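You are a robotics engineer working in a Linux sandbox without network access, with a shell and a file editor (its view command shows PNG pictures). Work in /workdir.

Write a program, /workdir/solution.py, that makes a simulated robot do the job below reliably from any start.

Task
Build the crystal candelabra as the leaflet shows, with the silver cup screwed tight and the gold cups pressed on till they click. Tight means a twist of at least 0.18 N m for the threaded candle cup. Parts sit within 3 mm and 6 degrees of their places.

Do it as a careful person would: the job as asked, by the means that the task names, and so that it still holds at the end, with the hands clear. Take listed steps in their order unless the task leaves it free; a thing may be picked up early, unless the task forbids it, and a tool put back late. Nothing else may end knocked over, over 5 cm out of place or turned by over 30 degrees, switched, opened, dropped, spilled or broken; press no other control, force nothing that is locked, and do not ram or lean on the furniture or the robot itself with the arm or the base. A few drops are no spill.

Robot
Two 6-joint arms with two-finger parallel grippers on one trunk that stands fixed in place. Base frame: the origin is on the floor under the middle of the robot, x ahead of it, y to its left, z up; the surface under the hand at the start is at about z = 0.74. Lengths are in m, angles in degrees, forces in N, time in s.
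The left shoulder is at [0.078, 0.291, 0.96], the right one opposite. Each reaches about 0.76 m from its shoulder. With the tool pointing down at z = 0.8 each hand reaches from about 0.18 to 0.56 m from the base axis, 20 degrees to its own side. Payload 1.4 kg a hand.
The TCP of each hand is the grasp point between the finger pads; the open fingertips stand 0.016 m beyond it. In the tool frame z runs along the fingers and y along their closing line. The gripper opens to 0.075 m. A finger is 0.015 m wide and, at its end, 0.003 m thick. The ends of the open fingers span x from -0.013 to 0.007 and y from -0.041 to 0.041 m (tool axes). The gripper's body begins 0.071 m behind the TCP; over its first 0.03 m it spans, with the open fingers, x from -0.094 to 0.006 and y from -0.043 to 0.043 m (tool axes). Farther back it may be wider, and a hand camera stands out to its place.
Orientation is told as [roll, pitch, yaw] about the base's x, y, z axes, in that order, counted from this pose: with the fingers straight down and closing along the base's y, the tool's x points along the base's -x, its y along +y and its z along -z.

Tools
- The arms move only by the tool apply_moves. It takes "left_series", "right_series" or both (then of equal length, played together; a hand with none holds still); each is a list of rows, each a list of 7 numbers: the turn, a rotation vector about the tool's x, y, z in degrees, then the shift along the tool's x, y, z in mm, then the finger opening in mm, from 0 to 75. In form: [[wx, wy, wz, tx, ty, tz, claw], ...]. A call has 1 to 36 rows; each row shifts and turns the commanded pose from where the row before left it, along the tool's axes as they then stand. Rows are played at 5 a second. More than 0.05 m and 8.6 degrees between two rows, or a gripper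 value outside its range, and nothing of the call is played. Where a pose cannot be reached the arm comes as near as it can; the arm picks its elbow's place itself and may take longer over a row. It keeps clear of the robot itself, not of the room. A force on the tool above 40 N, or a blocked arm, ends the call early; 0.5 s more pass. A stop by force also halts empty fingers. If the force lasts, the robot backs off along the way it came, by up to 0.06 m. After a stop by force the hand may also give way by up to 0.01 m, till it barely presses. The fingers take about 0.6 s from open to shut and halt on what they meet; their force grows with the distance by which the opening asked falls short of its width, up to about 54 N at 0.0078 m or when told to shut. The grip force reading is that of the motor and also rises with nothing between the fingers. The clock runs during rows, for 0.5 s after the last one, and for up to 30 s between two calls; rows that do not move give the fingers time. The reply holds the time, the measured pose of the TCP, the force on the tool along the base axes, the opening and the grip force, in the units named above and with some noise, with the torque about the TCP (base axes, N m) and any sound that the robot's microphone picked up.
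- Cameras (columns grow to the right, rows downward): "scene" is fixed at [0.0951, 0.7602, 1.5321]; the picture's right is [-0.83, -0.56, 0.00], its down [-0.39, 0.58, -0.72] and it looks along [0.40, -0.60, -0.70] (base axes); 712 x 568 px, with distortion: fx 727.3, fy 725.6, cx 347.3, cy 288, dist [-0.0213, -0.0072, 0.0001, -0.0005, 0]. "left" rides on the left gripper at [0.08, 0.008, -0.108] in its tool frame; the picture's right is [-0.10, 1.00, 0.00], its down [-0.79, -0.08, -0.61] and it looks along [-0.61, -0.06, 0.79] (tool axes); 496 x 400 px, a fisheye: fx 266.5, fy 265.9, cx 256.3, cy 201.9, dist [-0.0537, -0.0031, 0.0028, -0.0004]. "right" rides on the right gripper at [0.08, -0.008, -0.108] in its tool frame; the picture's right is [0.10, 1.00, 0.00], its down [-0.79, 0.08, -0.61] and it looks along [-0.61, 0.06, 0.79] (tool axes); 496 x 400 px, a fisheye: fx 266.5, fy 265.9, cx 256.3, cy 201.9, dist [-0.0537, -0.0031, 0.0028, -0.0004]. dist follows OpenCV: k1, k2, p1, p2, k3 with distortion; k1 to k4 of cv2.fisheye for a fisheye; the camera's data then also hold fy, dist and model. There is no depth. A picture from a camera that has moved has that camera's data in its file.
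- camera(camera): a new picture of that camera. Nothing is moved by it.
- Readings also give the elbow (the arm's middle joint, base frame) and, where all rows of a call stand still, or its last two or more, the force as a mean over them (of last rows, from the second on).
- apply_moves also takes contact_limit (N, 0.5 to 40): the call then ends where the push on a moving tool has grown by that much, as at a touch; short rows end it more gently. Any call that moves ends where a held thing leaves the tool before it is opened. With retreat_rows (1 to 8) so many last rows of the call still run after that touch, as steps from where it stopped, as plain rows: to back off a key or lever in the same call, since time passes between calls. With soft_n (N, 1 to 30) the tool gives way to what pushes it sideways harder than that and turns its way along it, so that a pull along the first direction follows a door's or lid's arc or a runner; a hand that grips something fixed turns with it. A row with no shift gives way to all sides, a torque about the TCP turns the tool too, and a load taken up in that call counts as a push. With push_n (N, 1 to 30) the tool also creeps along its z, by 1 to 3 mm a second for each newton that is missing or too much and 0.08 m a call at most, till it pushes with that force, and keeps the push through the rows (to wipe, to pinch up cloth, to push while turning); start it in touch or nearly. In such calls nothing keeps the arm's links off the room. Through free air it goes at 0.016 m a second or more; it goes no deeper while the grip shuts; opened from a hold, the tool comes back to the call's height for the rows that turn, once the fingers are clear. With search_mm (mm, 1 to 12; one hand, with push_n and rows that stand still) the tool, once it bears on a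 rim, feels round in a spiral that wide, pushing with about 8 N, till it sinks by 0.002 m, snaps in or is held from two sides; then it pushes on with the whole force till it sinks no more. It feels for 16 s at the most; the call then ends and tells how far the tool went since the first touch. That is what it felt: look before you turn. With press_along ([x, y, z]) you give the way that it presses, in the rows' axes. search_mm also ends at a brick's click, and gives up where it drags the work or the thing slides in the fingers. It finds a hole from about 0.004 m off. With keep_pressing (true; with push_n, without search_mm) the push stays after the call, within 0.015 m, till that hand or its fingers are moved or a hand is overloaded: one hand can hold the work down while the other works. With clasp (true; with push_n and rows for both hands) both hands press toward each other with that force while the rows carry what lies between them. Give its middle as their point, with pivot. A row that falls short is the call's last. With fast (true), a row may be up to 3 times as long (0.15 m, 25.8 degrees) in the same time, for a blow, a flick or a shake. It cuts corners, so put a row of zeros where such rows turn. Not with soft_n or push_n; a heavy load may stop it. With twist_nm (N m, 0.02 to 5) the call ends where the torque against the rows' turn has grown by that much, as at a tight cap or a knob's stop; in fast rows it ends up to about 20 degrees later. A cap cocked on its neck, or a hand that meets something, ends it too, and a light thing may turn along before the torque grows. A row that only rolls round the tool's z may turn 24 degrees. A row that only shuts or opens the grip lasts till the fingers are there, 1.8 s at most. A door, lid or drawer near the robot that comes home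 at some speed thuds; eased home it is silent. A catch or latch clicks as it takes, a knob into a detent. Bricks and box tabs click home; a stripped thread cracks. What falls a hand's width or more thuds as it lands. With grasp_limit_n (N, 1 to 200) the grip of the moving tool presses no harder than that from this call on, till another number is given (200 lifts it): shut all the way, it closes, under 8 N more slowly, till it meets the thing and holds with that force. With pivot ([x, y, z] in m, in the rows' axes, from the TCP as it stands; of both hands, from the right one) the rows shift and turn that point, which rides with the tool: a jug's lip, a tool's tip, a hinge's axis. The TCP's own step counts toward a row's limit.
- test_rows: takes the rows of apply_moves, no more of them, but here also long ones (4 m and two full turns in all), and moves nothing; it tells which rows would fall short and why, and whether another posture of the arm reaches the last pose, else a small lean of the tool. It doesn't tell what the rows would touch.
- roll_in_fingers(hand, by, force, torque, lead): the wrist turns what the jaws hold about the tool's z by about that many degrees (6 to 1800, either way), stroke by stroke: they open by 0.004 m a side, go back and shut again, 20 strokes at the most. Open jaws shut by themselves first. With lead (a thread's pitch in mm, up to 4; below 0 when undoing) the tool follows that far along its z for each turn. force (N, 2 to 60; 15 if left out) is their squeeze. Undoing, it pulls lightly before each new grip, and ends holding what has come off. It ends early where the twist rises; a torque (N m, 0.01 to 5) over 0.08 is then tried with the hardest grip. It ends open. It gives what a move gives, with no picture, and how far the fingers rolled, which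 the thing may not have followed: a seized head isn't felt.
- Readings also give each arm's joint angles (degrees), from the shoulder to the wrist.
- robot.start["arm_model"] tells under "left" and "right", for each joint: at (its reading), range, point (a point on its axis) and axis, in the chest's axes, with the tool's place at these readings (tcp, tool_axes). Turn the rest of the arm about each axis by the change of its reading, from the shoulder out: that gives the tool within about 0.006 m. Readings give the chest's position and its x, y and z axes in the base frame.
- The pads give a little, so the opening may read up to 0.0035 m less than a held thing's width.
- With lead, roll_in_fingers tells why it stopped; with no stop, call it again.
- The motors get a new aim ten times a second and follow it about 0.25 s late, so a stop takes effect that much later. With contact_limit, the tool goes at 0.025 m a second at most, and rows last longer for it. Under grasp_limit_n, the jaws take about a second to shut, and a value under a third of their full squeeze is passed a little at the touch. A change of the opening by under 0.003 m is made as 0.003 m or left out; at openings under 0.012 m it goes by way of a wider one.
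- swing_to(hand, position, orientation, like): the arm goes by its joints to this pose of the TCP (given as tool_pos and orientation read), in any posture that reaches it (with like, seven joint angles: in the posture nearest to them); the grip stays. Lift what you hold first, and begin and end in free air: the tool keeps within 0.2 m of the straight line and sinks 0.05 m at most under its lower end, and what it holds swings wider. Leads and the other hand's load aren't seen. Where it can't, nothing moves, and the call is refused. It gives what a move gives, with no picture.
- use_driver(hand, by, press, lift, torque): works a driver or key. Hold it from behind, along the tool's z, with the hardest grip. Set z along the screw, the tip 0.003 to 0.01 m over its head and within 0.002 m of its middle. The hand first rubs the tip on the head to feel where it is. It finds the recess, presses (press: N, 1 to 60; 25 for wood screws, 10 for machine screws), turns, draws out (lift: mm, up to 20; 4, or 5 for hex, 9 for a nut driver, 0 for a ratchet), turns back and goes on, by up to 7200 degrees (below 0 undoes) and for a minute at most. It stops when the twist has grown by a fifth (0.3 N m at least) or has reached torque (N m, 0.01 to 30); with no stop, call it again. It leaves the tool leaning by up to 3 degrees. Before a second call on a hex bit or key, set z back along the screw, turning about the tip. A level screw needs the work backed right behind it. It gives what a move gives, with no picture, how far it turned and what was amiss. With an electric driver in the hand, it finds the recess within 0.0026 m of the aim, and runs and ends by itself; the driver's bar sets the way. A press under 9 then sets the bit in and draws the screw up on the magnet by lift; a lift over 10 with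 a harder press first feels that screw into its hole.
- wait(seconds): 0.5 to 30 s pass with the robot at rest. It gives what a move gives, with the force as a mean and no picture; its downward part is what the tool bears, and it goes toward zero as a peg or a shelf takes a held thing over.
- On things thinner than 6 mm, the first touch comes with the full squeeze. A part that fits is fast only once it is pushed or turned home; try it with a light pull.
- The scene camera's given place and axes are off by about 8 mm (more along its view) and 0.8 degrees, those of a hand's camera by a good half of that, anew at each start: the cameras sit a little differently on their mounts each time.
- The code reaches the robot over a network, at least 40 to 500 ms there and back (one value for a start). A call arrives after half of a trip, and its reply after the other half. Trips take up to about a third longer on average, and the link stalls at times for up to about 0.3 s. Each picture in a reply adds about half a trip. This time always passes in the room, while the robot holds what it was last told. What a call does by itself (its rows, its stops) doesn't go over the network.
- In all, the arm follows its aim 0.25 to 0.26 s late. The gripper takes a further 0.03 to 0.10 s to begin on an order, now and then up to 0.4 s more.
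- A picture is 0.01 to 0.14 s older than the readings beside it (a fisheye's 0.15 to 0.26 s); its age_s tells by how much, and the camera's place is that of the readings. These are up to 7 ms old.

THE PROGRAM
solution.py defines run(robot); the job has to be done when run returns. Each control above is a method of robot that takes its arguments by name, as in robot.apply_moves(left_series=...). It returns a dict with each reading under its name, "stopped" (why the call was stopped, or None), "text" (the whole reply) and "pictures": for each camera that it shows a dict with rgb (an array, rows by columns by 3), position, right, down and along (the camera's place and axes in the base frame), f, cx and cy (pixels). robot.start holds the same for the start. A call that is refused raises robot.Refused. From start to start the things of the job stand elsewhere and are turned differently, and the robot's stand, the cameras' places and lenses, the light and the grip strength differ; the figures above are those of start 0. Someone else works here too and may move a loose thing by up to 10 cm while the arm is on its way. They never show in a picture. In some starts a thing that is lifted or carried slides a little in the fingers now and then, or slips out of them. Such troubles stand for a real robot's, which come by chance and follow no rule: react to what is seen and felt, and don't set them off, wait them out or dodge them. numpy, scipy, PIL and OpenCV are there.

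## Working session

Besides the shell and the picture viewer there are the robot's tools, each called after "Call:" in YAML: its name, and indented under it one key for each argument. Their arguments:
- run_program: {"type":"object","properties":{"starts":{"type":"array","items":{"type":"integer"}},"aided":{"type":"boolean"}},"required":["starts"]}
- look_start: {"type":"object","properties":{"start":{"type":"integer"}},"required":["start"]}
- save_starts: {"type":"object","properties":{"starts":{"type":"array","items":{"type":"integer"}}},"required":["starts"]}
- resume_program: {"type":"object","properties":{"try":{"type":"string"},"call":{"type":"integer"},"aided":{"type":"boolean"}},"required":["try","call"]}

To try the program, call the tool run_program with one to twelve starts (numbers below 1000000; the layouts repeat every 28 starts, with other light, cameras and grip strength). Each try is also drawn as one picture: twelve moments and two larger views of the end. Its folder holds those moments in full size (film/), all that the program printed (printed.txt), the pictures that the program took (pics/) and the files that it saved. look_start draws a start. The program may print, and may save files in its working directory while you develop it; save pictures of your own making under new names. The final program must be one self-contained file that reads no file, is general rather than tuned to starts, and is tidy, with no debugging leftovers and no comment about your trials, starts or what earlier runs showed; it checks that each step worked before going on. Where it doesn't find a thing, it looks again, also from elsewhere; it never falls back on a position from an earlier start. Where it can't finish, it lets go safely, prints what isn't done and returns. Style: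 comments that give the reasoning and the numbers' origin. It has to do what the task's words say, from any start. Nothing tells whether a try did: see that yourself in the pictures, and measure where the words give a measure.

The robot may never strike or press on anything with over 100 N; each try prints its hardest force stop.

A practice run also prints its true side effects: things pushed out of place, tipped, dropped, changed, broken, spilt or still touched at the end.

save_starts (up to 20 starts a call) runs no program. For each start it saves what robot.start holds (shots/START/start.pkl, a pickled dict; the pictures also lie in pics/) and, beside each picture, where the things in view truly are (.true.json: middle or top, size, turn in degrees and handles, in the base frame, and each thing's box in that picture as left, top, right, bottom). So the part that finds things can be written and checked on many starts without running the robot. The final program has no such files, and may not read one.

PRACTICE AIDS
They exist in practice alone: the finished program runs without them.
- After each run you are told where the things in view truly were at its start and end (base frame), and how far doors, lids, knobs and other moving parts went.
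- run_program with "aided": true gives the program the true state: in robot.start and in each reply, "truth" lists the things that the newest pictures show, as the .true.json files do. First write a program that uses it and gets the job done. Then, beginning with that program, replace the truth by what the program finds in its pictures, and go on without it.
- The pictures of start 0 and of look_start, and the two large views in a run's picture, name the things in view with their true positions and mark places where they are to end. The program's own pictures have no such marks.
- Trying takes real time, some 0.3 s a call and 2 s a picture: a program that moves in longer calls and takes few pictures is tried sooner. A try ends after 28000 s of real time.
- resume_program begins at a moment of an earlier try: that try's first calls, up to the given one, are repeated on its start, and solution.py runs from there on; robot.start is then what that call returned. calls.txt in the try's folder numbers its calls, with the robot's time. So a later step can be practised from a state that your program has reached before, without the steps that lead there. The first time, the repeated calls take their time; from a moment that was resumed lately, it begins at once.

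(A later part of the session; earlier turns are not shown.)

```bash
cd /workdir; cat src/66_seat.py src/x_dev.py
```

```text
# ======================================================================================
# Bringing parts to their seats
# ======================================================================================

# How far the fingers should lean from a part's axis when they seat it, and within how much (degrees): enough
# for the camera to see the part's lower end and for the wrist to stay within its range, but no more.
PITCHES = {FOOT: (36, 12), DROP: (15, 60), GOLD_CUP: (20, 25), SILVER_CUP: (20, 25), CANDLE: (45, 25)}
PLAY = {DROP: 1.5, CANDLE: 0.8}  # how near to its seat's middle a part is brought before it enters (mm); else 0.6
HANDOVER = 1.5  # its cost
THREAD, NOTCH = 1.25 * MM, 7.5 * DEG  # the rod's pitch, and the steps in which the silver cup is turned
SCREWED = UP * 158.5 * MM  # where it bears on the dish
# The twist (N m) that has to be read at two notches in a row: 0.18 is asked for, and the joints' friction
# adds 0.1 or so. At 0.5 the foot turns on the table, which spares the thread.
TIGHT = 0.29
FROM_ABOVE = square_grip(HOLDS[SILVER_CUP][0], 0, (-2, 2), 0.0)


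class Seat:
    """Where a part belongs on its host (mm, host's frame), and the height at which it first engages."""

    def __init__(self, shape, host, place, top):
        self.shape, self.host, self.place, self.play = shape, host, np.array(place) * MM, PLAY.get(shape, 0.6) * MM
        self.mouth = np.r_[self.place[:2], top * MM]
        self.depth = self.mouth[2] - self.place[2]

    def entered(self):
        """The part far enough in to be let go; the cross arm points across the table."""
        return Body(self.shape, Pose(about(2, 90 * DEG), self.host.pose @ self.mouth - UP * min(self.depth, 12 * MM)))


def ways_to_put(arm, body, obstacles):
    """How an arm can hold a part at this end pose, cheapest first."""
    pitch, spread = PITCHES.get(body.shape, (30, 25))
    costs = {grip: grip.cost + 0.5 * ((grip.pitch - pitch) / spread) ** 2 for grip in grips_of(body.shape) if grip.seats}
    return reaches(arm, body, {grip: cost for grip, cost in costs.items() if cost < 4}, obstacles, 4.0, putting=True)


class Fitter(Handler):
    """Seats parts under the eyes of both cameras."""

    def plan(self, parts, target):
        """The cheapest way to bring one of these parts to a target: cost, reach, and the other hand's ways if it takes over."""
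        obstacles, plans = self.obstacles(), []
        puts = {arm: ways_to_put(arm, target, self.obstacles(but=parts)) for arm in self.arms.values()}
        for arm in puts:
            for part in parts:
                costs = {put.grip: put.cost for put in puts[arm]}
                plans += [(reach.cost, reach, None) for reach in reaches(arm, part, costs, obstacles)]
        for arm in puts if target.shape is not FOOT else ():
            costs = {grip: grip.cost for grip in grips_of(target.shape)}
            takes = [reach for part in parts for reach in reaches(arm, part, costs, obstacles, 2.0)] if puts[arm.other] else []
            for reach in sorted(takes, key=lambda reach: reach.cost)[:16]:
                if not plans or reach.cost + puts[arm.other][0].cost + HANDOVER < cheapest(plans)[0]:
                    plans += [(reach.cost + cost + HANDOVER, reach, puts[arm.other])
                              for cost, _, _ in meetings(arm, reach.grip.tool, reach.grip.width, puts[arm.other])[:1]]
        return cheapest(plans)

    def present(self, arm, seat):
        """Hold the part over its seat, with the other hand's camera on the spot; False if this arm cannot."""
        actual = arm.grip._replace(tool=arm.in_hand.inv())
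        put = cheapest(reaches(arm, seat.entered(), {actual: 0.0}, self.obstacles(), putting=True))
        if put:
            self.travel(arm, arm.joints(put.tool.shifted(put.way)))
            self.watch(arm, seat)
        return bool(put)

    def watch(self, arm, seat):
        """Put the other hand where it sees the seat's mouth from the side, square to this hand's line of sight."""
        spot = seat.host.pose @ seat.mouth
        own = unit(((arm.tool @ arm.model.mount).p - spot) * [1, 1, 0])

        def merit(out):
            return -4 * (out @ own + 0.35) ** 2 - 6 * (out[:, 2] - 0.35) ** 2

        spots = spot + np.array([(x, y, 3) for x in (-9, 9) for y in (-9, 9)]) * MM
        way_down = arm.joints(arm.tool.shifted(-UP * np.linspace(0, 20 * MM + min(seat.depth, 90 * MM), 4)[1:, None]))
        later = [body for q in way_down if np.isfinite(q).all() for body in arm.bodies(q)]
        self.face(arm.other, spot, merit, (0.14, 0.26), arm.bodies() + self.parts, spots, later)

    def see_build(self, pictures, swung=2.5 * DEG):
        """Follow the work as a whole, which no single stray edge can lead astray."""
        whole = self.family(next(part for part in self.parts if part.shape is FOOT))
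        # Its heights are known better than a picture tells them, so each look begins from a level stack.
        for part in whole:
            place = part.host.pose @ part.place if part.host else np.r_[part.pose.p[:2], TABLE]
            part.pose = Pose(swing(part.pose.axis, UP) @ part.pose.R, place)
        others = self.others(*whole)
        search(Guess(whole, freedom(np.array([2, 2, 1]) * MM)), pictures, others)
        # The cross arm is loose on the rod until the silver cup clamps it.
        swinging = [self.family(part) for part in whole if part.shape is CROSS_ARM]
        guesses = [Guess([part for part in whole if part not in sum(swinging, [])], freedom(1 * MM))]
        for bodies in swinging:
            guesses.append(Guess(bodies, freedom(0.6 * MM, 0.7 * DEG, swung), bodies[0].pose.p))
            search(guesses[1], pictures, self.others(*bodies), int(600 * swung / (2.5 * DEG)))
        fit(guesses, pictures, others, reach=3, play=2)
        if guesses[0].seen > 400 and max(guess.score for guess in guesses) < 0.12:
            self.miss(whole[0])
            raise Trouble("the work is no longer where it was")

    def aim(self, arm, seat, host):
        """Look at the held part and its seat's mouth with both cameras; `host` is moved to where the mouth shows."""
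        pictures, part = [self.picture(arm), self.picture(arm.other)], arm.held
        if host is None:
            self.see_build(pictures)
            self.see_held(arm, pictures)
            host = Body(seat.host.shape, seat.host.pose)
        held, mouth = self.held_guess(arm), Guess([host], freedom(0.7 * MM), host.pose @ seat.mouth, 35 * MM)
        others = self.others(part, seat.host)
        search(held, pictures, others + [host])
        search(mouth, pictures, others + [part], 150)
        fit([held, mouth], pictures, others, reach=3, play=2)
        arm.in_hand = arm.tool.inv() @ part.pose
        return host

    def hold_at(self, arm, place, up=UP):
        """Bring the held part upright, with its lowest point to a place."""
        pose = arm.held.pose
        arm.glide(Pose(swing(pose.axis, up) @ pose.R, place) @ arm.in_hand.inv())

    def line_up(self, arm, seat, aside):
        """Bring the held part just above its seat's mouth; returns the host as the cameras see it there."""
        part, up = arm.held, seat.host.pose.axis
        host = self.aim(arm, seat, None)
        self.hold_at(arm, host.pose @ seat.mouth + up * 6 * MM + aside, up)
        mouth = self.aim(arm, seat, host).pose @ seat.mouth + aside
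        # Always coming down, so that friction holds the joints back the same way as in the entry.
        for rise in (4, 3, 2.5, 2):
            if norm((part.pose.p - mouth)[:2]) < seat.play:
                break
            self.hold_at(arm, mouth + up * rise * MM, up)
        return host

    def lower(self, arm, depth, step):
        """Move the held part straight down; returns how far it fell short."""
        before = arm.held.pose.p
        arm.glide(arm.tool.shifted(-UP * depth), step)
        return depth - (before - arm.held.pose.p)[2]

    def enter(self, arm, seat):
        """Start the held part on its seat. A blocked part shows as lag, since the soft wrist gives first."""
        part = arm.held
        # If it does not go in where the cameras show the seat, it is tried a little to each side: farther
        # along this hand's line of sight than across it, since only the other camera tells that.
        along = unit(((arm.tool @ arm.model.mount).p - part.middle) * [1, 1, 0]) * MM
        for aside in (0 * along, 0 * along, 2.5 * along, -2.5 * along, 1.2 * np.cross(along, UP), 1.2 * np.cross(UP, along)):
            host = self.line_up(arm, seat, aside)
            mouth = host.pose @ seat.mouth
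            for depth in (3 * MM, min(8 * MM, seat.depth - 1.5 * MM)):
                self.lower(arm, part.pose.p[2] - mouth[2] + depth, 2.5 * MM)
                if mouth[2] - part.pose.p[2] < depth - 2.5 * MM or norm((part.pose.p - mouth)[:2]) > 3 * MM + seat.play:
                    break
            else:
                return host
            arm.relax()
            self.hold_at(arm, mouth + UP * 14 * MM)
        raise Trouble(f"the {part} does not go onto its place")

    def sink(self, arm, seat, host):
        """Take the part down as far as the hand has room to; it slides the rest."""
        depths = np.linspace(0, arm.held.pose.p[2] - (host.pose @ seat.place)[2], 40)
        q = arm.joints(arm.tool.shifted(-UP * depths[:, None]))
        ok = arm.model.slack(q) > 1 * DEG
        ok[ok] = arm.clearance(q[ok], self.obstacles(arm), arm.gap + 6 * MM) > 2.5 * MM
        left = depths[max(0, np.argmin(np.r_[ok, False]) - 1)] - 1 * MM
        while left > 1 * MM:
            depth = min(left, 40 * MM)
            left -= depth
            if self.lower(arm, depth, 6 * MM) > 4 * MM:
                break

    def locate(self, part, seat, pictures):
        """Fit a part near its seat; returns the score, and the offset from the seat as the same pictures show that."""
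        part.host, part.built = None, False
        self.see_build(pictures)
        part.pose = Pose(swing(part.pose.axis, seat.host.pose.axis) @ part.pose.R, seat.host.pose @ seat.place)
        guess = Guess([part], freedom(np.array([1, 1, 2.5]) * MM, 2 * DEG, 3 * DEG * (part.shape is CROSS_ARM)))
        search(guess, pictures, self.others(part))
        host = Body(seat.host.shape, seat.host.pose)
        around = Guess([host], freedom(0.7 * MM), host.pose @ seat.place, 45 * MM)
        fit([guess, around], pictures, self.others(part, seat.host), play=2)
        return guess.score * min(guess.seen / 100, 1), part.pose.p - host.pose @ seat.place

    def sits(self, part, seat, pictures):
        """Whether the part shows in its seat, in these pictures or from two new sides; it is then taken as built.

        The cameras tell its place to 2 mm or so, and a part that has got that near slides home by its own weight.
        """
        for again in (False, True):
            score, off = self.locate(part, seat, self.view_build(part.middle) if again else pictures)
            if score > 0.15 and norm(off) < 4 * MM:
                part.built, part.host, part.place = True, seat.host, seat.place
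                return True
        return False

    def view_build(self, spot):
        """A picture of a spot on the work by each hand, from its own side."""
        for arm in self.arms.values():
            wish = unit(np.array([-0.3, SIDE[arm.hand], 0.7]))
            self.face(arm, spot, lambda out: 6 * out @ wish, (0.16, 0.3))
        return [self.picture(arm) for arm in self.arms.values()]

    def press(self, arm):
        """Push a gold cup straight down its peg until it clicks.

        That takes some 10 N; at about 21 N the foot would tip over its rim.
        """
        arm.set_claw(0, grasp_limit_n=45)
        tool, lag = arm.tool, arm.lag * [1, 1, 1, 1, 1, 0]
        for push in (4, 7, 10, 12, 14, 16, 18, 19.5):
            if "snap" not in self.heard:
                tool = tool.shifted(UP * (arm.tool.p - tool.p)[2])
                arm.load = np.r_[UP * push, arm.in_hand.p]
                arm.play([arm.command(arm.joints(tool), arm.load).plus(lag)] * 3)
        arm.glide(arm.tool, load=NO_LOAD)
        arm.held.fast = "snap" in self.heard

    def press_again(self, cup):
        """Take a new grip on a gold cup that sits on its peg, and press it."""
        self.see_build(self.view_build(cup.middle))
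        puts = [put for arm in self.arms.values() for put in ways_to_put(arm, cup, self.obstacles(but=[cup]))]
        if not (put := cheapest(puts)):
            raise Trouble("no hand has room to press the gold cup")
        arm, self.heard = put.arm, ""
        arm.claw = put.opening
        self.travel(arm, arm.joints(put.tool.shifted(put.way)))
        arm.glide(put.tool, 6 * MM)
        arm.settle(put.tool, 1.2 * MM)
        if self.close_on(arm, cup, put.grip):
            self.press(arm)
        self.let_go(arm)
        self.back_off(arm)
        if not cup.fast:
            raise Trouble("the gold cup does not click")

    def screw(self, cup):
        """Run the silver cup down its thread stroke by stroke, then tighten it."""
        obstacles = self.obstacles(but=[cup])
        arm, tools = max(((arm, stroke_range(arm, cup, obstacles)) for arm in self.arms.values()), key=lambda c: len(c[1].p))
        if (count := len(tools.p)) < 5:
            raise Trouble("no hand has room to turn the silver cup")
        above = arm.joints(tools[:, None].shifted(UP * np.array([[32], [16]]) * MM))
        at = np.argmin(strain(arm, above).sum(1) + 0.01 * np.arange(count))
        self.park(arm.other)
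        arm.claw = 43 * MM
        self.travel(arm, above[at, 0])
        self.see_build([self.picture(arm)])
        tools = tools.shifted(cup.pose.p - (tools[0] @ FROM_ABOVE.tool.inv()).p)
        arm.glide(tools[at], 6 * MM)
        arm.settle(tools[at], 1.2 * MM)

        def turn_to(index, gripping=False, **options):
            """Turn the hand about the cup, and follow its thread down if gripping it; returns why that was stopped."""
            nonlocal at, tools
            steps = np.linspace(at, index, abs(index - at) + 1).astype(int)
            sinking = np.minimum((steps - at) * gripping * THREAD * NOTCH / (2 * math.pi), cup.place[2] - SCREWED[2])
            line = arm.command(arm.joints(tools[steps].shifted(-UP * sinking[:, None])), NO_LOAD)
            stopped = arm.play([line[k] for k in [*range(len(steps)), -1, -1]], **options)
            at = int(np.argmin(norm(tools.R[:, :, 0] - arm.tool.R[:, 0]))) if stopped else index
            sunk = UP * sinking[np.argmin(np.abs(steps - at))]
            tools, cup.place, cup.pose = tools.shifted(-sunk), cup.place - sunk, cup.pose.shifted(-sunk)
            return stopped

        def regrip(index, force):
            arm.relax()
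            arm.set_claw(43 * MM)
            turn_to(index)
            arm.set_claw(0, grasp_limit_n=force)
            if abs(arm.gap - FROM_ABOVE.width) > 5 * MM:
                raise Trouble(f"the fingers shut to {arm.gap / MM:.1f} mm on the silver cup")

        # It takes about 3.3 turns. Where the twist rises, it is tried notch by notch with the hardest grip.
        for _ in range(math.ceil(7 * 2 * math.pi / NOTCH / (count - 1))):
            regrip(0, 30)
            if turn_to(count - 1, True, twist_nm=0.12):
                regrip(max(0, count // 2 - 8), 200)
                twists = [0]
                while at < count - 1 and not turn_to(at + 1, True):
                    twists.append(arm.reading("ft_torque")[2])
                    print("   twist", arm.reading("ft_torque")[2], at, count, cup.place[2], jlag(arm)[5])
                    if min(twists[-2:]) > TIGHT:
                        arm.relax()
                        arm.set_claw(43 * MM)
                        return self.back_off(arm)
        raise Trouble("the silver cup does not get tight")

    def tighten(self, cup):
        """Screw the silver cup on, and see that it has come down onto the dish."""
        self.screw(cup)
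        pictures = self.view_build(cup.middle)
        self.see_build(pictures, 12 * DEG)  # the cross arm may have turned along at the last
        seat = Seat(SILVER_CUP, cup.host, SCREWED / MM, ROD_TOP)
        score, off = self.locate(cup, seat, pictures)
        print("   screwed", score, off / MM)
        cup.host, cup.built, cup.place = seat.host, True, seat.place + UP * np.clip(off[2], 0, 4 * MM) * (off[2] > 2.5 * MM)
        if off[2] > 2.5 * MM:
            raise Trouble("the silver cup is tight before it is down")
        cup.fast = True


def stroke_range(arm, cup, obstacles):
    """The longest run of tool poses round the cup, clockwise from above, that an arm can pass through."""
    tools = Pose(about(2, np.arange(32, -32, -1) * NOTCH), cup.pose.p) @ FROM_ABOVE.tool
    q = arm.joints(tools)
    ok = (arm.model.slack(q) > 4 * DEG) & (arm.model.slack(arm.joints(tools.shifted(UP * 3 * MM))) > 3 * DEG)
    ok[ok] = arm.clearance(q[ok], obstacles, 43 * MM) > 4 * MM
    runs, _ = ndimage.label(ok)
    return tools[np.nonzero(runs == 1 + np.argmax(np.bincount(runs, minlength=2)[1:]))[0]]

# ---------------- development harness (never part of the final program) ----------------
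import pickle, os, time, traceback
np.set_printoptions(precision=2,suppress=True,linewidth=170)
SHAPES={s.name:s for s in COLOURS}
class Counted:
    def __init__(s,robot,n=0): s.r,s.n,s.start,s.pics,s.spent=robot,n,robot.start,[],0.
    def __getattr__(s,name):
        if name=='Refused': return s.r.Refused
        def f(**kw):
            t=time.time();r=getattr(s.r,name)(**kw);s.n+=1;s.spent+=time.time()-t
            if name!='camera' and name!='test_rows':
                extra=[l for l in r['text'].split('\n') if not l.startswith(('t:','left_','right_','chest','left joints','right joints'))]
                if extra: print(f'   [{s.n}] {name}:',' | '.join(extra))
            return r
        return f
def P2(p): return None if p is None else (p.R,p.p)
def snapshot(rig,**more):
    allp=rig.parts+rig.lost+[r for p in rig.lost for r,_ in p.riders]
    ix=lambda p:None if p is None else allp.index(p)
    def enc(p):
        return dict(host=ix(p.host),built=p.built,place=p.place,fast=p.fast,score=p.score,misses=p.misses,home=p.home and (P2(p.home[0]),ix(p.home[1])),riders=[(ix(r),P2(q)) for r,q in p.riders] if p in rig.lost else [])
    return dict(n=rig.robot.n,parts=[(p.shape.name,P2(p.pose),enc(p)) for p in allp],counts=(len(rig.parts),len(rig.lost)),clutter=rig.clutter,barred=np.packbits(rig.barred) if np.ndim(rig.barred) else None,
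        ghost=[(b.shape.name,P2(b.pose)) for b in getattr(rig,'ghost',[])],build={k:ix(p) for k,p in getattr(rig,'build',{}).items()},
        arms={h:dict(err=a.model.errors,aim=P2(a.aim),claw=a.claw,load=a.load,held=ix(a.held),in_hand=P2(a.in_hand),width=a.width,g=a.held and (P2(a.grip.tool),)+tuple(a.grip)[1:]) for h,a in rig.arms.items()},reading={k:v for k,v in rig.reading.items() if k not in('pictures','truth')},**more)
def restore(rig,d):
    allp=[]
    for n,p,v in d['parts']: allp.append(Part(SHAPES[n],p and Pose(*p)));vars(allp[-1]).update(v)
    at=lambda i:None if i is None else allp[i]
    for p in allp: p.host=at(p.host);p.home=p.home and (Pose(*p.home[0]),at(p.home[1]));p.riders=[(at(i),Pose(*q)) for i,q in p.riders]
    a,b=d.get('counts',(len(allp),0));rig.parts,rig.lost=allp[:a],allp[a:a+b]
    if 'counts' not in d:
        for p in allp:
            if p.shape is CANDLE: p.host=[q for q in allp if q.shape is CANDLE_BLOCK][0]
    if d.get('barred') is not None: rig.barred=np.unpackbits(d['barred'])[:Chart.CELLS[...,0].size].reshape(Chart.CELLS.shape[:2])>0
    rig.clutter=d['clutter'];rig.ghost=[Body(SHAPES[n],Pose(*p)) for n,p in d.get('ghost',[])];B=d.get('build',[]);rig.build={k:at(i) for k,i in (B.items() if isinstance(B,dict) else enumerate(B))}
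    for k,p in rig.build.items():
        if k and p.place is None: p.place=np.array(STEPS[k][2])*MM
    if 'reading' in d: rig.reading=d['reading']
    for h,a in rig.arms.items():
        e=d['arms'][h];a.model.set(e['err'])
        if 'aim' in e:
            a.aim,a.claw,a.load=Pose(*e['aim']),e['claw'],e['load']
            if e['held'] is not None and 'g' in e: a.held=at(e['held']);a.in_hand=Pose(*e['in_hand']);a.width=e['width'];a.grip=Grip(Pose(*e['g'][0]),*e['g'][1:])
    rig.robot.n=d.get('n',0)
def checkpoint(rig,name,**more):
    pickle.dump(snapshot(rig,**more),open(f'ck_{name}.pkl','wb'));print(f'== checkpoint {name} at call {rig.robot.n} t={rig.reading["t"]}')
def overlay(p,bodies,others=(),size=400,zoom=None,centre=None,gain=1.3,draw=True):
    c=p.project(bodies[0].middle if centre is None else centre)
    r=zoom or min(150,max(14,1.25*bodies[0].shape.radius*p.focal[0]/norm(bodies[0].middle-p.camera.p)))
    k=size/(2*r);M=np.array([[-k,0,size/2+k*c[0]],[0,-k,size/2+k*c[1]]])
    im=cv2.warpAffine(np.clip(p.rgb*gain,0,255).astype('u1'),M,(size,size),flags=cv2.INTER_CUBIC)
    if draw:
        pts,t,w=visible_edges(bodies,p,list(others))
        for x in p.project(pts)@M[:,:2].T+M[:,2]: cv2.circle(im,(int(x[0]*8),int(x[1]*8)),5,(0,255,0),-1,cv2.LINE_AA,3)
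    return im
DEV={'n':0,'rig':None}
_picture=Rig.picture
def picture(self,arm):
    self.rest()
    data=self.robot.camera(camera=arm.hand)['pictures'][arm.hand]
    p=Picture(data,arm.model,arm.gap,arm.other.bodies(),arm.load);p.n=self.robot.n;DEV['rig']=self
    os.makedirs('raw',exist_ok=True)
    d=snapshot(self,data=data,hand=arm.hand);d['clutter']=d['barred']=None
    pickle.dump(d,open(f'raw/{p.n:04d}.pkl','wb'))
    return p
Rig.picture=picture
_fit=fit
def fit(guesses,pictures,others=(),**kw):
    out=_fit(guesses,pictures,others,**kw)
    if DEV['rig'] is not None and len(pictures)<=3 and not DEV.get('quiet'):
        os.makedirs('dbg',exist_ok=True)
        print(f'   fit@{[p.n for p in pictures]}','; '.join(f"{g.bodies[0].shape.name} s={g.score:.2f} n={g.seen:.0f} d={(g.free@g.state)[3:]/MM} r={(g.free@g.state)[:3]/DEG}" for g in guesses))
        for p,nu in zip(pictures,out):
            keep=p.camera;p.camera=Pose(turn(-nu[:3])@keep.R,keep.p-nu[3:])
            im=overlay(p,[b for g in guesses for b in g.bodies],others,size=320,zoom=None if len(guesses)==1 else 65 if guesses[-1].within<1 else 170);p.camera=keep
            cv2.putText(im,f'{p.n} {p.hand[0]} '+' '.join(f'{g.score:.2f}' for g in guesses),(3,14),0,.5,(255,255,0),1,cv2.LINE_AA)
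            DEV['n']+=1;cv2.imwrite(f'dbg/{p.n:04d}_{DEV["n"]:03d}.jpg',im[:,:,::-1],[1,93])
    return out

def jlag(a): return (inverse(a.model.stated,a.aim)-inverse(a.model.stated,a.command(a.q,a.load)))/DEG
def tell(a,tag): print(f'   {tag}: lag',a.lag[3:]/MM,'jlag',jlag(a),'tau',load_torque(a.model.base,a.q,a.load)[1:5],'F',a.reading('contact_force'),'gap',round(a.gap/MM,1))

def wrap_method(cls,name,before=None,after=None):
    f=getattr(cls,name)
    def g(self,*a,**k):
        if before: before(self,*a,**k)
        r=f(self,*a,**k)
        if after: after(self,r,*a,**k)
        return r
    setattr(cls,name,g)
def say(rig,*a): print(f'[{rig.robot.n}]',*a)
def rs(r): return f"{r.part} at {r.part.middle[:2]} {r.arm.hand} cost {r.cost:.1f} pitch {r.grip.pitch} z{r.grip.place[2]/MM:.0f} spot {r.grip.spot[::2]/MM} lean {np.arccos(-r.tool.axis[2])/DEG:.0f} lift {r.lift/MM:.1f}"
wrap_method(Handler,'take',lambda s,r:say(s,'TAKE',rs(r)))
wrap_method(Handler,'close_on',None,lambda s,r,a,p,g:say(s,'closed',r,round(a.gap/MM,1),'lag',a.lag[3:]/MM))
wrap_method(Handler,'hand_over',lambda s,*a:say(s,'HANDOVER'))
wrap_method(Handler,'set_down',lambda s,a,*x,**k:say(s,'SETDOWN',a.held),lambda s,r,a,*x,**k:say(s,'set down',a.tool.p))
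wrap_method(Surveyor,'look_near',lambda s,spot:say(s,'LOOKNEAR',spot,[str(p) for p in s.lost]),lambda s,r,spot:say(s,'still lost',[str(p) for p in s.lost]))
wrap_method(Surveyor,'look_round',lambda s:say(s,'LOOKROUND',[str(p) for p in s.lost]))
wrap_method(Rig,'regain',None,lambda s,r,p,pose,host=None:s.robot.n>79 and say(s,'regain',p,p.middle,p.pose.axis,round(p.score,2)))
wrap_method(Fitter,'lower',None,lambda s,r,a,d,step:say(s,f'lower {d/MM:.1f} short {r/MM:.1f} lag',a.lag[3:]/MM,'z',round((a.held.pose.p[2]-TABLE)/MM,1)))
wrap_method(Fitter,'line_up',lambda s,a,seat,aside:say(s,'line_up',a.hand,aside/MM),lambda s,r,a,seat,aside:say(s,'lined',(a.held.pose.p-r.pose@seat.mouth)/MM,'tilt',round(angle_between(a.held.pose.axis,UP)/DEG,1)))
wrap_method(Fitter,'locate',None,lambda s,r,p,seat,pics:say(s,'locate',p,round(r[0],2),r[1]/MM,round(angle_between(p.pose.axis,UP)/DEG,1)))
wrap_method(Fitter,'sits',None,lambda s,r,p,seat,pics:r or say(s,'NOTSEATED',p))
wrap_method(Builder,'recover',lambda s,keep:say(s,'RECOVER',keep))
wrap_method(Builder,'do_step',lambda s,k:print('#####',k,STEPS[k][0].name),lambda s,r,k:checkpoint(s,f'{k+1:02d}'))
wrap_method(Builder,'inspect',lambda s:say(s,'INSPECT'))
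wrap_method(Surveyor,'survey',None,lambda s,r:(checkpoint(s,'00'),print('found',' '.join(f'{p.shape.name[:4]}{p.score:.2f}' for p in s.parts),'lost',[str(p) for p in s.lost])))
def _stock(s,pics): DEV['quiet']=1
wrap_method(Surveyor,'take_stock',_stock,lambda s,r,p:DEV.update(quiet=0))
wrap_method(Surveyor,'seek',_stock,lambda s,r,p:DEV.update(quiet=0))
CK=open('/workdir/tmp/CK').read().strip()
import builtins,sys
NOTES=[]
def print(*a,**k):
    t=' '.join(map(str,a))
    if t.startswith(('Trouble','Giving up')):
        NOTES.append(f'@{DEV["b"].robot.n}/s{len(DEV["b"].build)} '+t.replace('Trouble: ',''))
        e=sys.exc_info()[1]
        if e and not isinstance(e,Trouble): traceback.print_exc(file=sys.stdout)
    builtins.print(*a,**k)
_run,_init,_survey=run,Builder.__init__,Builder.survey
def _i(s,robot): _init(s,robot);DEV['b']=s
Builder.__init__=_i
if CK: Builder.survey=lambda s:restore(s,pickle.load(open(CK,'rb')))
def run(robot):
    try: _run(Counted(robot))
    except Exception: traceback.print_exc(file=sys.stdout)
    b=DEV['b']
    builtins.print('_'*2000)
    builtins.print('END steps',len(b.build),'calls',b.robot.n,'t',b.reading['t'],'cpu',round(time.process_time()),'\n'+'\n'.join(NOTES[:14]))
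```

```bash
cd /workdir; cat tmp/lg.sh tmp/fake.py tmp/ed.py; ls tmp | head -100; ls runs | tail -20; ls tmp/worlds | head -40
```

```text
#!/bin/bash
# lg.sh RUN from to [f]: log lines between two call numbers (f: with the fits)
python3 - "$@" <<'P'
import sys,re,glob
run,a,b=sys.argv[1],int(sys.argv[2]),int(sys.argv[3]);n=0
for l in open(glob.glob(f'/workdir/runs/{run}/printed.txt')[0]):
    m=re.match(r'\s*(?:fit@)?\[(\d+)',l)
    if m: n=int(m[1])
    if a<=n<=b and l.strip() and (len(sys.argv)>4 or 'fit@' not in l) and 'checkpoint' not in l: print(l.rstrip()[:230])
P
from lib import *
import lib
class Fake:
    """tracks perfectly; no pictures"""
    class Refused(Exception): pass
    def __init__(s,reading): s.start=dict(reading);s.n=0;s.rig=None;s.rows=0
    def apply_moves(s,**kw):
        r=dict(s.rig.reading);s.n+=1
        for h in HANDS:
            if rows:=kw.get(h+'_series'):
                a=s.rig.arms[h];P=a.aim;s.rows+=len(rows)
                for row in rows: P=P@Pose(turn(np.array(row[:3])*DEG),np.array(row[3:6])*MM)
                q=inverse(a.model.stated,P)
                if np.isnan(q).any(): print('NAN command');continue
                P=forward(a.model.stated,q+load_torque(a.model.base,q,a.load)/STIFFNESS)
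                r[h+'_tool_pos']=P.p;r[h+'_orientation']=Rotation.from_matrix(P.R@np.diag([-1.,1,-1])).as_euler('xyz',degrees=True)
                r[h+'_finger_gap']=rows[-1][6]*MM if rows[-1][6] else (a.width if a.held else getattr(s,'next_gap',0))
        r.update(stopped=None,text='');return r
    def wait(s,**kw): return s.rig.reading
def fake(run,n=None,ck=None):
    f=glob.glob(f'/workdir/runs/{run}/raw/{n:04d}.pkl' if n else f'/workdir/runs/{run}/ck_{ck:02d}.pkl')[0];d=pickle.load(open(f,'rb'))
    d0=pickle.load(open(glob.glob(f'/workdir/runs/{run}/ck_*.pkl')[0],'rb'))
    if d['clutter'] is None: d['clutter']=d0['clutter'];d['barred']=d0.get('barred')
    R=Fake(d['reading']);rig=Builder(R);R.rig=rig;restore(rig,d);return rig
NAMES_=['finger','finger','palm','camera','upper','fore','wrist','cargo']
def why(arm,q,obs=None):
    rig=arm.rig;bodies=arm.bodies(q)+([Body(arm.held.shape,forward(arm.model.base,q)@arm.in_hand)] if arm.held else [])
    out=[]
    things=[(str(p),p.dots()) for p in rig.parts if p is not arm.held]+[('o.'+n,b.dots()) for n,b in zip(NAMES_,arm.other.bodies())]+[('clutter',rig.clutter)]
    for n,b in zip(NAMES_,bodies):
        out+=[(round(float(b.distance(d).min())/MM,1),n,t) for t,d in things]+[(round(float(height(b))/MM,1),n,'table')]
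        if n not in('upper','fore'): out.append((round(float(off_trunk(b))/MM,1),n,'trunk'))
    return sorted(out)[:3],'slack',round(float(arm.model.slack(q))/DEG,1)
def edit(p,*pairs):
    p='/workdir/src/'+p;s=open(p).read()
    for a,b in pairs:
        assert s.count(a)==1,(p,a,s.count(a))
        s=s.replace(a,b)
    open(p,'w').write(s)
CK
REST
a.png
a0.png
a14.png
b.png
bl.py
body.py
body2.py
bodydata.pkl
build.sh
c.py
c1.py
c1.txt
c2.txt
cal0.pkl
cal1.pkl
cal14.pkl
camm.py
ch.py
ch2.py
chk.py
ck.py
ck_foot.pkl
ck_ring.pkl
dbg.py
e10.py
e11.py
e12.py
e13.py
e14.py
e15.py
e2.py
e3.py
e4.py
e5.py
e6.py
e7.py
e8.py
e9.py
e_reach.py
e_rest.py
ed.py
errm.py
f1.py
fake.py
fing.pkl
g0.png
g1.py
g10.py
g11.py
g12.png
g16.png
g2.py
g20.png
g24.png
g3.py
g4.png
g4.py
g5.py
g6.py
g7.py
g8.png
g8.py
g9.pkl
g9.py
gold17.pkl
h1.py
h1_039_start7.pkl
h2.py
h3.pkl
h3.py
h4.py
h5.py
h6.py
h7.py
h8.npy
h8.py
kin0.py
lay.py
lg.sh
lib.py
mos.py
pl.py
poses.py
prof.py
rng.py
s0.log
s1.log
s1.txt
s2.txt
sfm.py
shapefit.py
sheet.py
sitemap.py
st1.py
stock.py
sv.py
t.py
t1.py
037_start0
038_start1
038_start2
038_start3
038_start4
039_start10
039_start5
039_start6
039_start7
039_start8
039_start9
040_start7
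041_start11
041_start12
041_start13
041_start14
041_start15
041_start16
042_start15
043_start15
0.pkl
0.txt
1.pkl
1.txt
10.pkl
10.txt
11.pkl
11.txt
12.pkl
12.txt
13.pkl
13.txt
14.pkl
14.txt
15.pkl
15.txt
16.pkl
16.txt
17.pkl
17.txt
18.pkl
18.txt
19.pkl
19.txt
2.pkl
2.txt
20.pkl
20.txt
21.pkl
21.txt
22.pkl
22.txt
23.pkl
23.txt
24.pkl
24.txt
25.pkl
25.txt
26.pkl
26.txt
```

```bash
cd /workdir; ls runs/041_start12 | head -30; tmp/lg.sh 041_start12 380 700 | cut -c1-260 | head -150
```

```text
calls.txt
ck_00.pkl
ck_01.pkl
ck_02.pkl
ck_03.pkl
ck_04.pkl
ck_05.pkl
ck_06.pkl
ck_07.pkl
dbg
film
film.png
pics
printed.txt
raw
solution.py
[382] locate drop 0.1 [ 0.85 -0.44 -0.18] 2.7
[387] locate drop 0.04 [-0.64 -0.02  3.42] 1.8
[387] NOTSEATED drop
Trouble: the drop does not show in its place.
[387] RECOVER 0
[387] LOOKNEAR [ 0.38 -0.03  0.84] ['drop']
[397] regain foot [ 0.32 -0.02  0.82] [0. 0. 1.] 0.36
[397] still lost ['drop']
[397] TAKE drop at [0.46 0.43] left cost 2.0 pitch -36 z52 spot [ 3.  11.5] lean 49 lift 0.0
[407] closed True 14.8 lag [-2.89  1.33  1.38]
[413] line_up left [-0.  0.  0.]
Trouble: the work is no longer where it was.
[416] RECOVER 1
[418] SETDOWN drop
[424] set down [0.39 0.29 0.79]
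[424] LOOKNEAR [ 0.38 -0.03  0.84] ['drop', 'foot', 'drop']
[434] regain foot [ 0.32 -0.02  0.82] [0. 0. 1.] 0.31
[434] still lost ['drop', 'drop']
[434] LOOKNEAR [ 0.32 -0.02  0.82] ['drop', 'drop']
[444] still lost ['drop', 'drop']
[444] LOOKNEAR [0.44 0.28 0.75] ['drop', 'drop']
[454] regain drop [0.44 0.28 0.75] [-0.99  0.11  0.1 ] 0.3
[454] regain drop [0.44 0.28 0.75] [-0.99  0.09  0.1 ] 0.41
[454] still lost []
[454] TAKE drop at [0.44 0.28] left cost 2.0 pitch -36 z52 spot [ 3.  11.5] lean 49 lift 0.0
[464] closed True 14.4 lag [ 2.86 -3.18 -0.36]
[469] line_up left [-0.  0.  0.]
[477] lined [-0.44 -0.67  3.31] tilt 1.8
[478] lower 6.3 short 0.8 lag [ 1.76 -1.9  -0.19] z 114.3
[479] lower 5.8 short 0.5 lag [ 1.56 -1.93 -0.67] z 108.9
[480] lower 38.4 short 1.0 lag [ 0.92 -1.9  -1.68] z 71.5
[485] locate drop 0.51 [ 0.69 -0.34 -0.6 ] 1.0
##### 6 drop
[485] TAKE drop at [0.44 0.28] left cost 1.6 pitch -36 z52 spot [ 3.  11.5] lean 49 lift 0.0
Trouble: the drop is no longer where it was.
[488] RECOVER 1
[488] LOOKNEAR [0.44 0.28 0.75] ['drop']
[498] regain drop [0.44 0.28 0.75] [-0.99  0.11  0.1 ] 0.3
[498] still lost ['drop']
[498] TAKE drop at [0.66 0.4 ] left cost 2.3 pitch None z53 spot [ 0.48 10.8 ] lean 15 lift 3.1
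Trouble: the drop does not lie quite as was thought.
[501] RECOVER 0
[501] LOOKNEAR [0.44 0.28 0.75] ['drop']
[510] still lost ['drop']
[510] TAKE drop at [0.67 0.4 ] left cost 1.7 pitch None z53 spot [-0.17 11.39] lean 18 lift 3.3
   [511] apply_moves: stops so far: 1, the hardest at 40 N | stopped in row 34 (left hand): the force on the tool passed its limit at 40 N (the readings are from after the stop); the commanded pose is now the measured one
Trouble: the left arm was stopped in row 34 (left hand): the force on the tool passed its limit at 40 N (the readings are from after the stop); the commanded pose is now the measured one.
[511] RECOVER 1
[511] LOOKNEAR [0.44 0.28 0.75] ['drop']
   [512] apply_moves: stops so far: 1, the hardest at 40 N
   [513] wait: stops so far: 1, the hardest at 40 N
   [515] apply_moves: stops so far: 1, the hardest at 40 N
   [516] wait: stops so far: 1, the hardest at 40 N
   [518] apply_moves: stops so far: 1, the hardest at 40 N
   [519] wait: stops so far: 1, the hardest at 40 N
[520] still lost ['drop']
[520] TAKE drop at [0.67 0.4 ] left cost 2.1 pitch None z52 spot [ 0.92 12.17] lean 21 lift 3.0
   [521] apply_moves: stops so far: 1, the hardest at 40 N
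   [522] wait: stops so far: 2, the hardest at 40 N | stopped (left hand): the force on the tool passed its limit at 40 N (the readings are from after the stop); the commanded pose is now the measured one
   [524] apply_moves: stops so far: 2, the hardest at 40 N
   [525] wait: stops so far: 2, the hardest at 40 N
   [527] apply_moves: stops so far: 2, the hardest at 40 N
   [528] apply_moves: stops so far: 2, the hardest at 40 N
   [529] apply_moves: stops so far: 2, the hardest at 40 N
   [530] apply_moves: stops so far: 2, the hardest at 40 N
   [531] apply_moves: stops so far: 2, the hardest at 40 N
   [532] apply_moves: stops so far: 2, the hardest at 40 N
   [533] apply_moves: stops so far: 2, the hardest at 40 N
   [534] apply_moves: stops so far: 2, the hardest at 40 N
[534] closed True 14.4 lag [3.91 2.12 6.67]
   [535] apply_moves: stops so far: 2, the hardest at 40 N
[535] SETDOWN drop
   [536] apply_moves: stops so far: 2, the hardest at 40 N
   [537] apply_moves: stops so far: 2, the hardest at 40 N
   [538] apply_moves: stops so far: 2, the hardest at 40 N
   [539] apply_moves: stops so far: 2, the hardest at 40 N
   [540] apply_moves: stops so far: 2, the hardest at 40 N
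[540] set down [0.41 0.39 0.79]
[540] LOOKNEAR [0.44 0.38 0.75] ['drop', 'drop']
   [541] apply_moves: stops so far: 2, the hardest at 40 N
   [542] wait: stops so far: 2, the hardest at 40 N
   [544] apply_moves: stops so far: 2, the hardest at 40 N
   [545] wait: stops so far: 2, the hardest at 40 N
   [547] apply_moves: stops so far: 2, the hardest at 40 N
   [548] wait: stops so far: 2, the hardest at 40 N
[549] regain drop [0.44 0.38 0.75] [-0.98 -0.19  0.1 ] 0.4
[549] regain drop [0.44 0.38 0.75] [-0.98 -0.19  0.12] 0.32
[549] still lost []
[549] TAKE drop at [0.44 0.38] left cost 1.6 pitch -36 z52 spot [ 3.  11.5] lean 49 lift 0.0
   [550] apply_moves: stops so far: 2, the hardest at 40 N
   [551] wait: stops so far: 2, the hardest at 40 N
   [553] apply_moves: stops so far: 2, the hardest at 40 N
   [554] wait: stops so far: 2, the hardest at 40 N
   [556] apply_moves: stops so far: 2, the hardest at 40 N
   [557] apply_moves: stops so far: 2, the hardest at 40 N
   [558] apply_moves: stops so far: 2, the hardest at 40 N
[558] closed True 14.4 lag [0.93 0.3  0.36]
   [559] apply_moves: stops so far: 2, the hardest at 40 N
   [560] wait: stops so far: 2, the hardest at 40 N
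   [562] apply_moves: stops so far: 2, the hardest at 40 N
   [563] apply_moves: stops so far: 2, the hardest at 40 N
[563] line_up left [-0. -0.  0.]
   [564] wait: stops so far: 2, the hardest at 40 N
   [567] apply_moves: stops so far: 2, the hardest at 40 N
   [568] wait: stops so far: 2, the hardest at 40 N
   [571] apply_moves: stops so far: 2, the hardest at 40 N
[571] lined [-0.57  1.27  4.82] tilt 0.8
   [572] apply_moves: stops so far: 2, the hardest at 40 N
[572] lower 7.8 short 0.5 lag [ 0.73 -0.69 -3.13] z 114.7
   [573] apply_moves: stops so far: 2, the hardest at 40 N
[573] lower 5.5 short -0.6 lag [ 1.01 -0.22 -2.56] z 108.6
   [574] apply_moves: stops so far: 2, the hardest at 40 N
[574] lower 37.4 short 0.6 lag [ 1.59  0.63 -3.08] z 71.9
   [575] apply_moves: stops so far: 2, the hardest at 40 N
   [576] apply_moves: stops so far: 2, the hardest at 40 N
   [577] wait: stops so far: 2, the hardest at 40 N
[579] locate drop 0.46 [-0.07 -0.01 -0.5 ] 0.8
##### 7 drop
[579] TAKE drop at [0.44 0.38] left cost 2.1 pitch -36 z52 spot [ 3.  11.5] lean 47 lift 0.0
   [580] apply_moves: stops so far: 2, the hardest at 40 N
   [581] wait: stops so far: 2, the hardest at 40 N
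Trouble: the drop is no longer where it was.
[582] RECOVER 1
[582] LOOKNEAR [0.44 0.38 0.75] ['drop']
   [583] apply_moves: stops so far: 2, the hardest at 40 N
   [584] apply_moves: stops so far: 2, the hardest at 40 N
   [585] wait: stops so far: 2, the hardest at 40 N
   [587] apply_moves: stops so far: 2, the hardest at 40 N
   [588] wait: stops so far: 2, the hardest at 40 N
   [590] apply_moves: stops so far: 2, the hardest at 40 N
   [591] wait: stops so far: 2, the hardest at 40 N
[592] regain drop [0.44 0.38 0.75] [-0.97 -0.19  0.12] 0.32
[592] still lost ['drop']
[592] TAKE drop at [0.72 0.41] left cost 2.0 pitch None z52 spot [ 3.84 12.97] lean 43 lift 4.1
   [593] apply_moves: stops so far: 2, the hardest at 40 N
   [594] wait: stops so far: 2, the hardest at 40 N
Trouble: the drop is no longer where it was.
[595] RECOVER 0
[595] LOOKNEAR [0.44 0.38 0.75] ['drop', 'drop']
   [596] apply_moves: stops so far: 2, the hardest at 40 N
   [597] wait: stops so far: 2, the hardest at 40 N
   [599] apply_moves: stops so far: 2, the hardest at 40 N
   [600] wait: stops so far: 2, the hardest at 40 N
   [602] apply_moves: stops so far: 2, the hardest at 40 N
   [603] wait: stops so far: 2, the hardest at 40 N
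[604] regain drop [0.72 0.4  0.75] [-0.05 -0.99  0.1 ] 0.29
[604] still lost ['drop']
[604] LOOKNEAR [0.72 0.41 0.75] ['drop']
   [605] apply_moves: stops so far: 2, the hardest at 40 N
   [606] wait: stops so far: 2, the hardest at 40 N
```

```bash
cd /workdir; sed -i "s/if a<=n<=b and l.strip()/if a<=n<=b and not re.search(r'(apply_moves|wait): stops so far: \\\\d+, the hardest at \\\\d+ N\$',l.strip()) and l.strip()/" tmp/lg.sh; tmp/lg.sh 041_start12 350 416 f | cut -c1-220; tmp/lg.sh 041_start12 604 700 | cut -c1-260; sed -n 625,629p runs/041_start12/calls.txt | cut -c1-600
```

```text
   [351] apply_moves: left hand out of reach, approached as far as the arm can: row 2 (row 2: joint 4 at its end (1 is at the shoulder); short by 0.006 m and 3.0 degrees)
   [353] apply_moves: left hand out of reach, approached as far as the arm can: row 2 (row 2: joint 4 at its end (1 is at the shoulder); short by 0.005 m and 3.0 degrees)
   [356] apply_moves: left hand out of reach, approached as far as the arm can: row 1 (row 1: joint 4 at its end (1 is at the shoulder); short by 0.003 m and 1.0 degrees)
[357] lined [ 0.3  -0.64  0.2 ] tilt 1.5
[358] lower 3.2 short -0.2 lag [ 2.84 -1.62  0.4 ] z 114.2
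[359] lower 4.8 short 3.1 lag [ 3.66 -2.54 -2.53] z 112.5
   [360] apply_moves: left hand out of reach, approached as far as the arm can: row 2 (row 2: joint 4 at its end (1 is at the shoulder); short by 0.011 m and 0.0 degrees)
[361] line_up left [-0.  0.  0.]
   fit@[362, 363] foot s=0.39 n=1067 d=[-0.42 -0.42 -0.11] r=[0. 0. 0.]; cross arm s=0.06 n=4225 d=[-0.07  0.09  0.32] r=[-0.44 -0.1  -2.5 ]
   fit@[362, 363, 363] drop s=0.51 n=685 d=[ 0.28  0.26 -0.24] r=[-0.1   0.14  0.02]
   fit@[362, 363, 363] drop s=0.50 n=687 d=[ 0.36  0.58 -0.22] r=[-0.32 -0.32 -0.05]
   fit@[362, 363, 363] drop s=0.50 n=687 d=[ 0.27  0.39 -0.28] r=[-1.15  0.17 -0.02]
   fit@[362, 363, 363] drop s=0.50 n=697 d=[ 0.    0.58 -0.18] r=[ 0.7  -1.72 -0.17]
   fit@[362, 363] drop s=0.52 n=410 d=[ 0.   -0.05 -0.05] r=[-0.04  0.03  0.01]; cross arm s=0.08 n=339 d=[-0.09  0.05 -0.02] r=[0. 0. 0.]
Trouble: out of reach of the left arm.
[363] RECOVER 1
   fit@[364] drop s=0.57 n=135 d=[ 0.11  0.07 -0.43] r=[-0.05  0.02  0.  ]
[366] line_up left [0. 0. 0.]
   fit@[368, 369] foot s=0.42 n=699 d=[ 0.39 -0.3   0.22] r=[0. 0. 0.]; cross arm s=0.11 n=2437 d=[-0.03 -0.13 -0.35] r=[-0.4   0.11  1.55]
   fit@[368, 369, 369] drop s=0.50 n=670 d=[ 0.03 -0.36 -0.25] r=[-1.79  0.64  0.28]
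   fit@[368, 369, 369] drop s=0.51 n=677 d=[ 0.26 -0.09 -0.25] r=[-0.33  0.82  0.1 ]
   fit@[368, 369, 369] drop s=0.50 n=676 d=[-0.02 -0.51 -0.2 ] r=[-0.63  0.31  0.11]
   fit@[368, 369, 369] drop s=0.50 n=647 d=[ 0.09  0.01 -0.17] r=[-2.77  0.57  0.38]
   fit@[368, 369] drop s=0.52 n=406 d=[ 0.04 -0.14 -0.06] r=[0.01 0.1  0.01]; cross arm s=0.13 n=283 d=[0.02 0.19 0.01] r=[0. 0. 0.]
   fit@[372, 373] drop s=0.55 n=375 d=[-0.44 -0.11  0.66] r=[-0.17  0.35  0.01]; cross arm s=0.08 n=298 d=[ 0.29 -0.11 -0.18] r=[0. 0. 0.]
[374] lined [-1.13  0.73  2.77] tilt 0.6
[375] lower 5.8 short 0.4 lag [20.08 -8.38 -4.26] z 114.1
[376] lower 5.4 short -1.0 lag [20.89 -8.2  -3.28] z 107.6
[377] lower 36.0 short 3.5 lag [24.38 -9.16 -6.74] z 75.1
   [378] apply_moves: heard: thud
   fit@[381, 382] foot s=0.38 n=779 d=[ 0.33 -0.42  0.06] r=[0. 0. 0.]; cross arm s=0.09 n=2651 d=[0.52 0.51 0.11] r=[-0.15  0.14 -1.96]
   fit@[381, 382] drop s=0.10 n=311 d=[-0.63 -0.06 -0.22] r=[-0.81 -2.7   0.  ]; cross arm s=0.03 n=119 d=[-0.01 -0.06 -0.  ] r=[0. 0. 0.]
[382] locate drop 0.1 [ 0.85 -0.44 -0.18] 2.7
   fit@[386, 387] foot s=0.37 n=1265 d=[ 0.13 -0.51  0.04] r=[0. 0. 0.]; cross arm s=0.10 n=2909 d=[-0.34  0.01 -0.25] r=[-0.7  -0.14 -5.83]
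   fit@[386, 387] drop s=0.04 n=451 d=[-1.07  0.45  3.32] r=[-0.83 -0.75  0.  ]; cross arm s=0.08 n=135 d=[-0.02  0.01 -0.08] r=[0. 0. 0.]
[387] locate drop 0.04 [-0.64 -0.02  3.42] 1.8
[387] NOTSEATED drop
Trouble: the drop does not show in its place.
[387] RECOVER 0
[387] LOOKNEAR [ 0.38 -0.03  0.84] ['drop']
   fit@[391, 394, 397] foot s=0.17 n=5786 d=[-2.27 -0.51  0.  ] r=[0. 0. 0.]
   fit@[391, 394, 397] drip dish s=0.53 n=984 d=[0.4  0.02 0.  ] r=[0. 0. 0.]
[397] regain foot [ 0.32 -0.02  0.82] [0. 0. 1.] 0.36
[397] still lost ['drop']
[397] TAKE drop at [0.46 0.43] left cost 2.0 pitch -36 z52 spot [ 3.  11.5] lean 49 lift 0.0
   fit@[400] candle block s=0.53 n=399 d=[0.47 2.44 0.  ] r=[ 0.   0.  -0.5]
   fit@[400] drop s=0.42 n=198 d=[0.77 2.72 0.  ] r=[0.   0.   0.03]
   fit@[403] candle block s=0.44 n=376 d=[2.3  2.75 0.  ] r=[ 0.    0.   -0.61]
   fit@[403] drop s=0.35 n=192 d=[-0.7   1.08  0.  ] r=[ 0.  0. -1.]
[407] closed True 14.8 lag [-2.89  1.33  1.38]
   fit@[410] drop s=0.32 n=129 d=[-0.31 -0.14 -0.03] r=[-0.15 -0.87  0.13]
[413] line_up left [-0.  0.  0.]
   fit@[415, 416] foot s=0.07 n=1052 d=[ 0.07 -0.33  0.36] r=[0. 0. 0.]; cross arm s=0.06 n=4145 d=[ 0.71 -0.29 -0.  ] r=[-1.3   0.64  5.36]
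Trouble: the work is no longer where it was.
[416] RECOVER 1
[604] regain drop [0.72 0.4  0.75] [-0.05 -0.99  0.1 ] 0.29
[604] still lost ['drop']
[604] LOOKNEAR [0.72 0.41 0.75] ['drop']
[613] regain drop [0.72 0.41 0.75] [-0.03 -0.99  0.1 ] 0.32
[613] still lost []
[613] TAKE drop at [0.72 0.41] left cost 1.7 pitch None z53 spot [ 2.79 12.18] lean 48 lift 3.3
Trouble: out of reach of the left arm.
[616] RECOVER 1
[616] TAKE drop at [0.72 0.4 ] left cost 2.6 pitch None z52 spot [ 3.9  13.15] lean 52 lift 3.0
Trouble: the drop does not lie quite as was thought.
[622] RECOVER 0
[622] TAKE drop at [0.72 0.41] left cost 1.9 pitch None z52 spot [ 3.37 12.8 ] lean 50 lift 3.5
   [626] apply_moves: stops so far: 3, the hardest at 40 N | stopped in row 3 (left hand): the force on the tool passed its limit at 40 N (the readings are from after the stop); the commanded pose is now the measured one
Trouble: the left arm was stopped in row 3 (left hand): the force on the tool passed its limit at 40 N (the readings are from after the stop); the commanded pose is now the measured one.
[626] RECOVER 1
[626] TAKE drop at [0.73 0.41] left cost 4.8 pitch None z52 spot [-0.88 13.26] lean 36 lift 5.5
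   [627] apply_moves: stops so far: 4, the hardest at 40 N | stopped in row 3 (left hand): the force on the tool passed its limit at 40 N (the readings are from after the stop); the commanded pose is now the measured one
Trouble: the left arm was stopped in row 3 (left hand): the force on the tool passed its limit at 40 N (the readings are from after the stop); the commanded pose is now the measured one.
[627] RECOVER 0
[627] TAKE drop at [0.73 0.41] left cost 3.4 pitch None z53 spot [ 3.89 12.9 ] lean 55 lift 5.8
Trouble: the drop does not lie quite as was thought.
Giving up: 7 tries have failed.
Not done: 2 x drop, 1 x small ball, 3 x drip dish, 1 x silver cup, 2 x gold cup, 3 x candle
______________________________________________________________________________________________________________________________________________________________________________________________________________________________________
END steps 7 calls 634 t 1172.3 cpu 206
@363/s5 out of reach of the left arm.
@387/s5 the drop does not show in its place.
@416/s5 the work is no longer where it was.
@488/s6 the drop is no longer where it was.
@501/s6 the drop does not lie quite as was thought.
@511/s6 the left arm was stopped in row 34 (left hand): the force on the tool passed its limit at 40 N (the readings are from after the stop); the commanded pose is now the measured one.
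@582/s7 the drop is no longer where it was.
@595/s7 the drop is no longer where it was.
@616/s7 out of reach of the left arm.
@622/s7 the drop does not lie quite as was thought.
@626/s7 the left arm was stopped in row 3 (left hand): the force on the tool passed its limit at 40 N (the readings are from after the stop); the commanded pose is now the measured one.
@627/s7 the left arm was stopped in row 3 (left hand): the force on the tool passed its limit at 40 N (the readings are from after the stop); the commanded pose is now the measured one.
@633/s7 the drop does not lie quite as was thought.
@633/s7 Giving up: 7 tries have failed.
625 1142.8 s camera
626 1144.9 s apply_moves
627 1156.0 s apply_moves
628 1163.2 s apply_moves
629 1164.5 s wait
```

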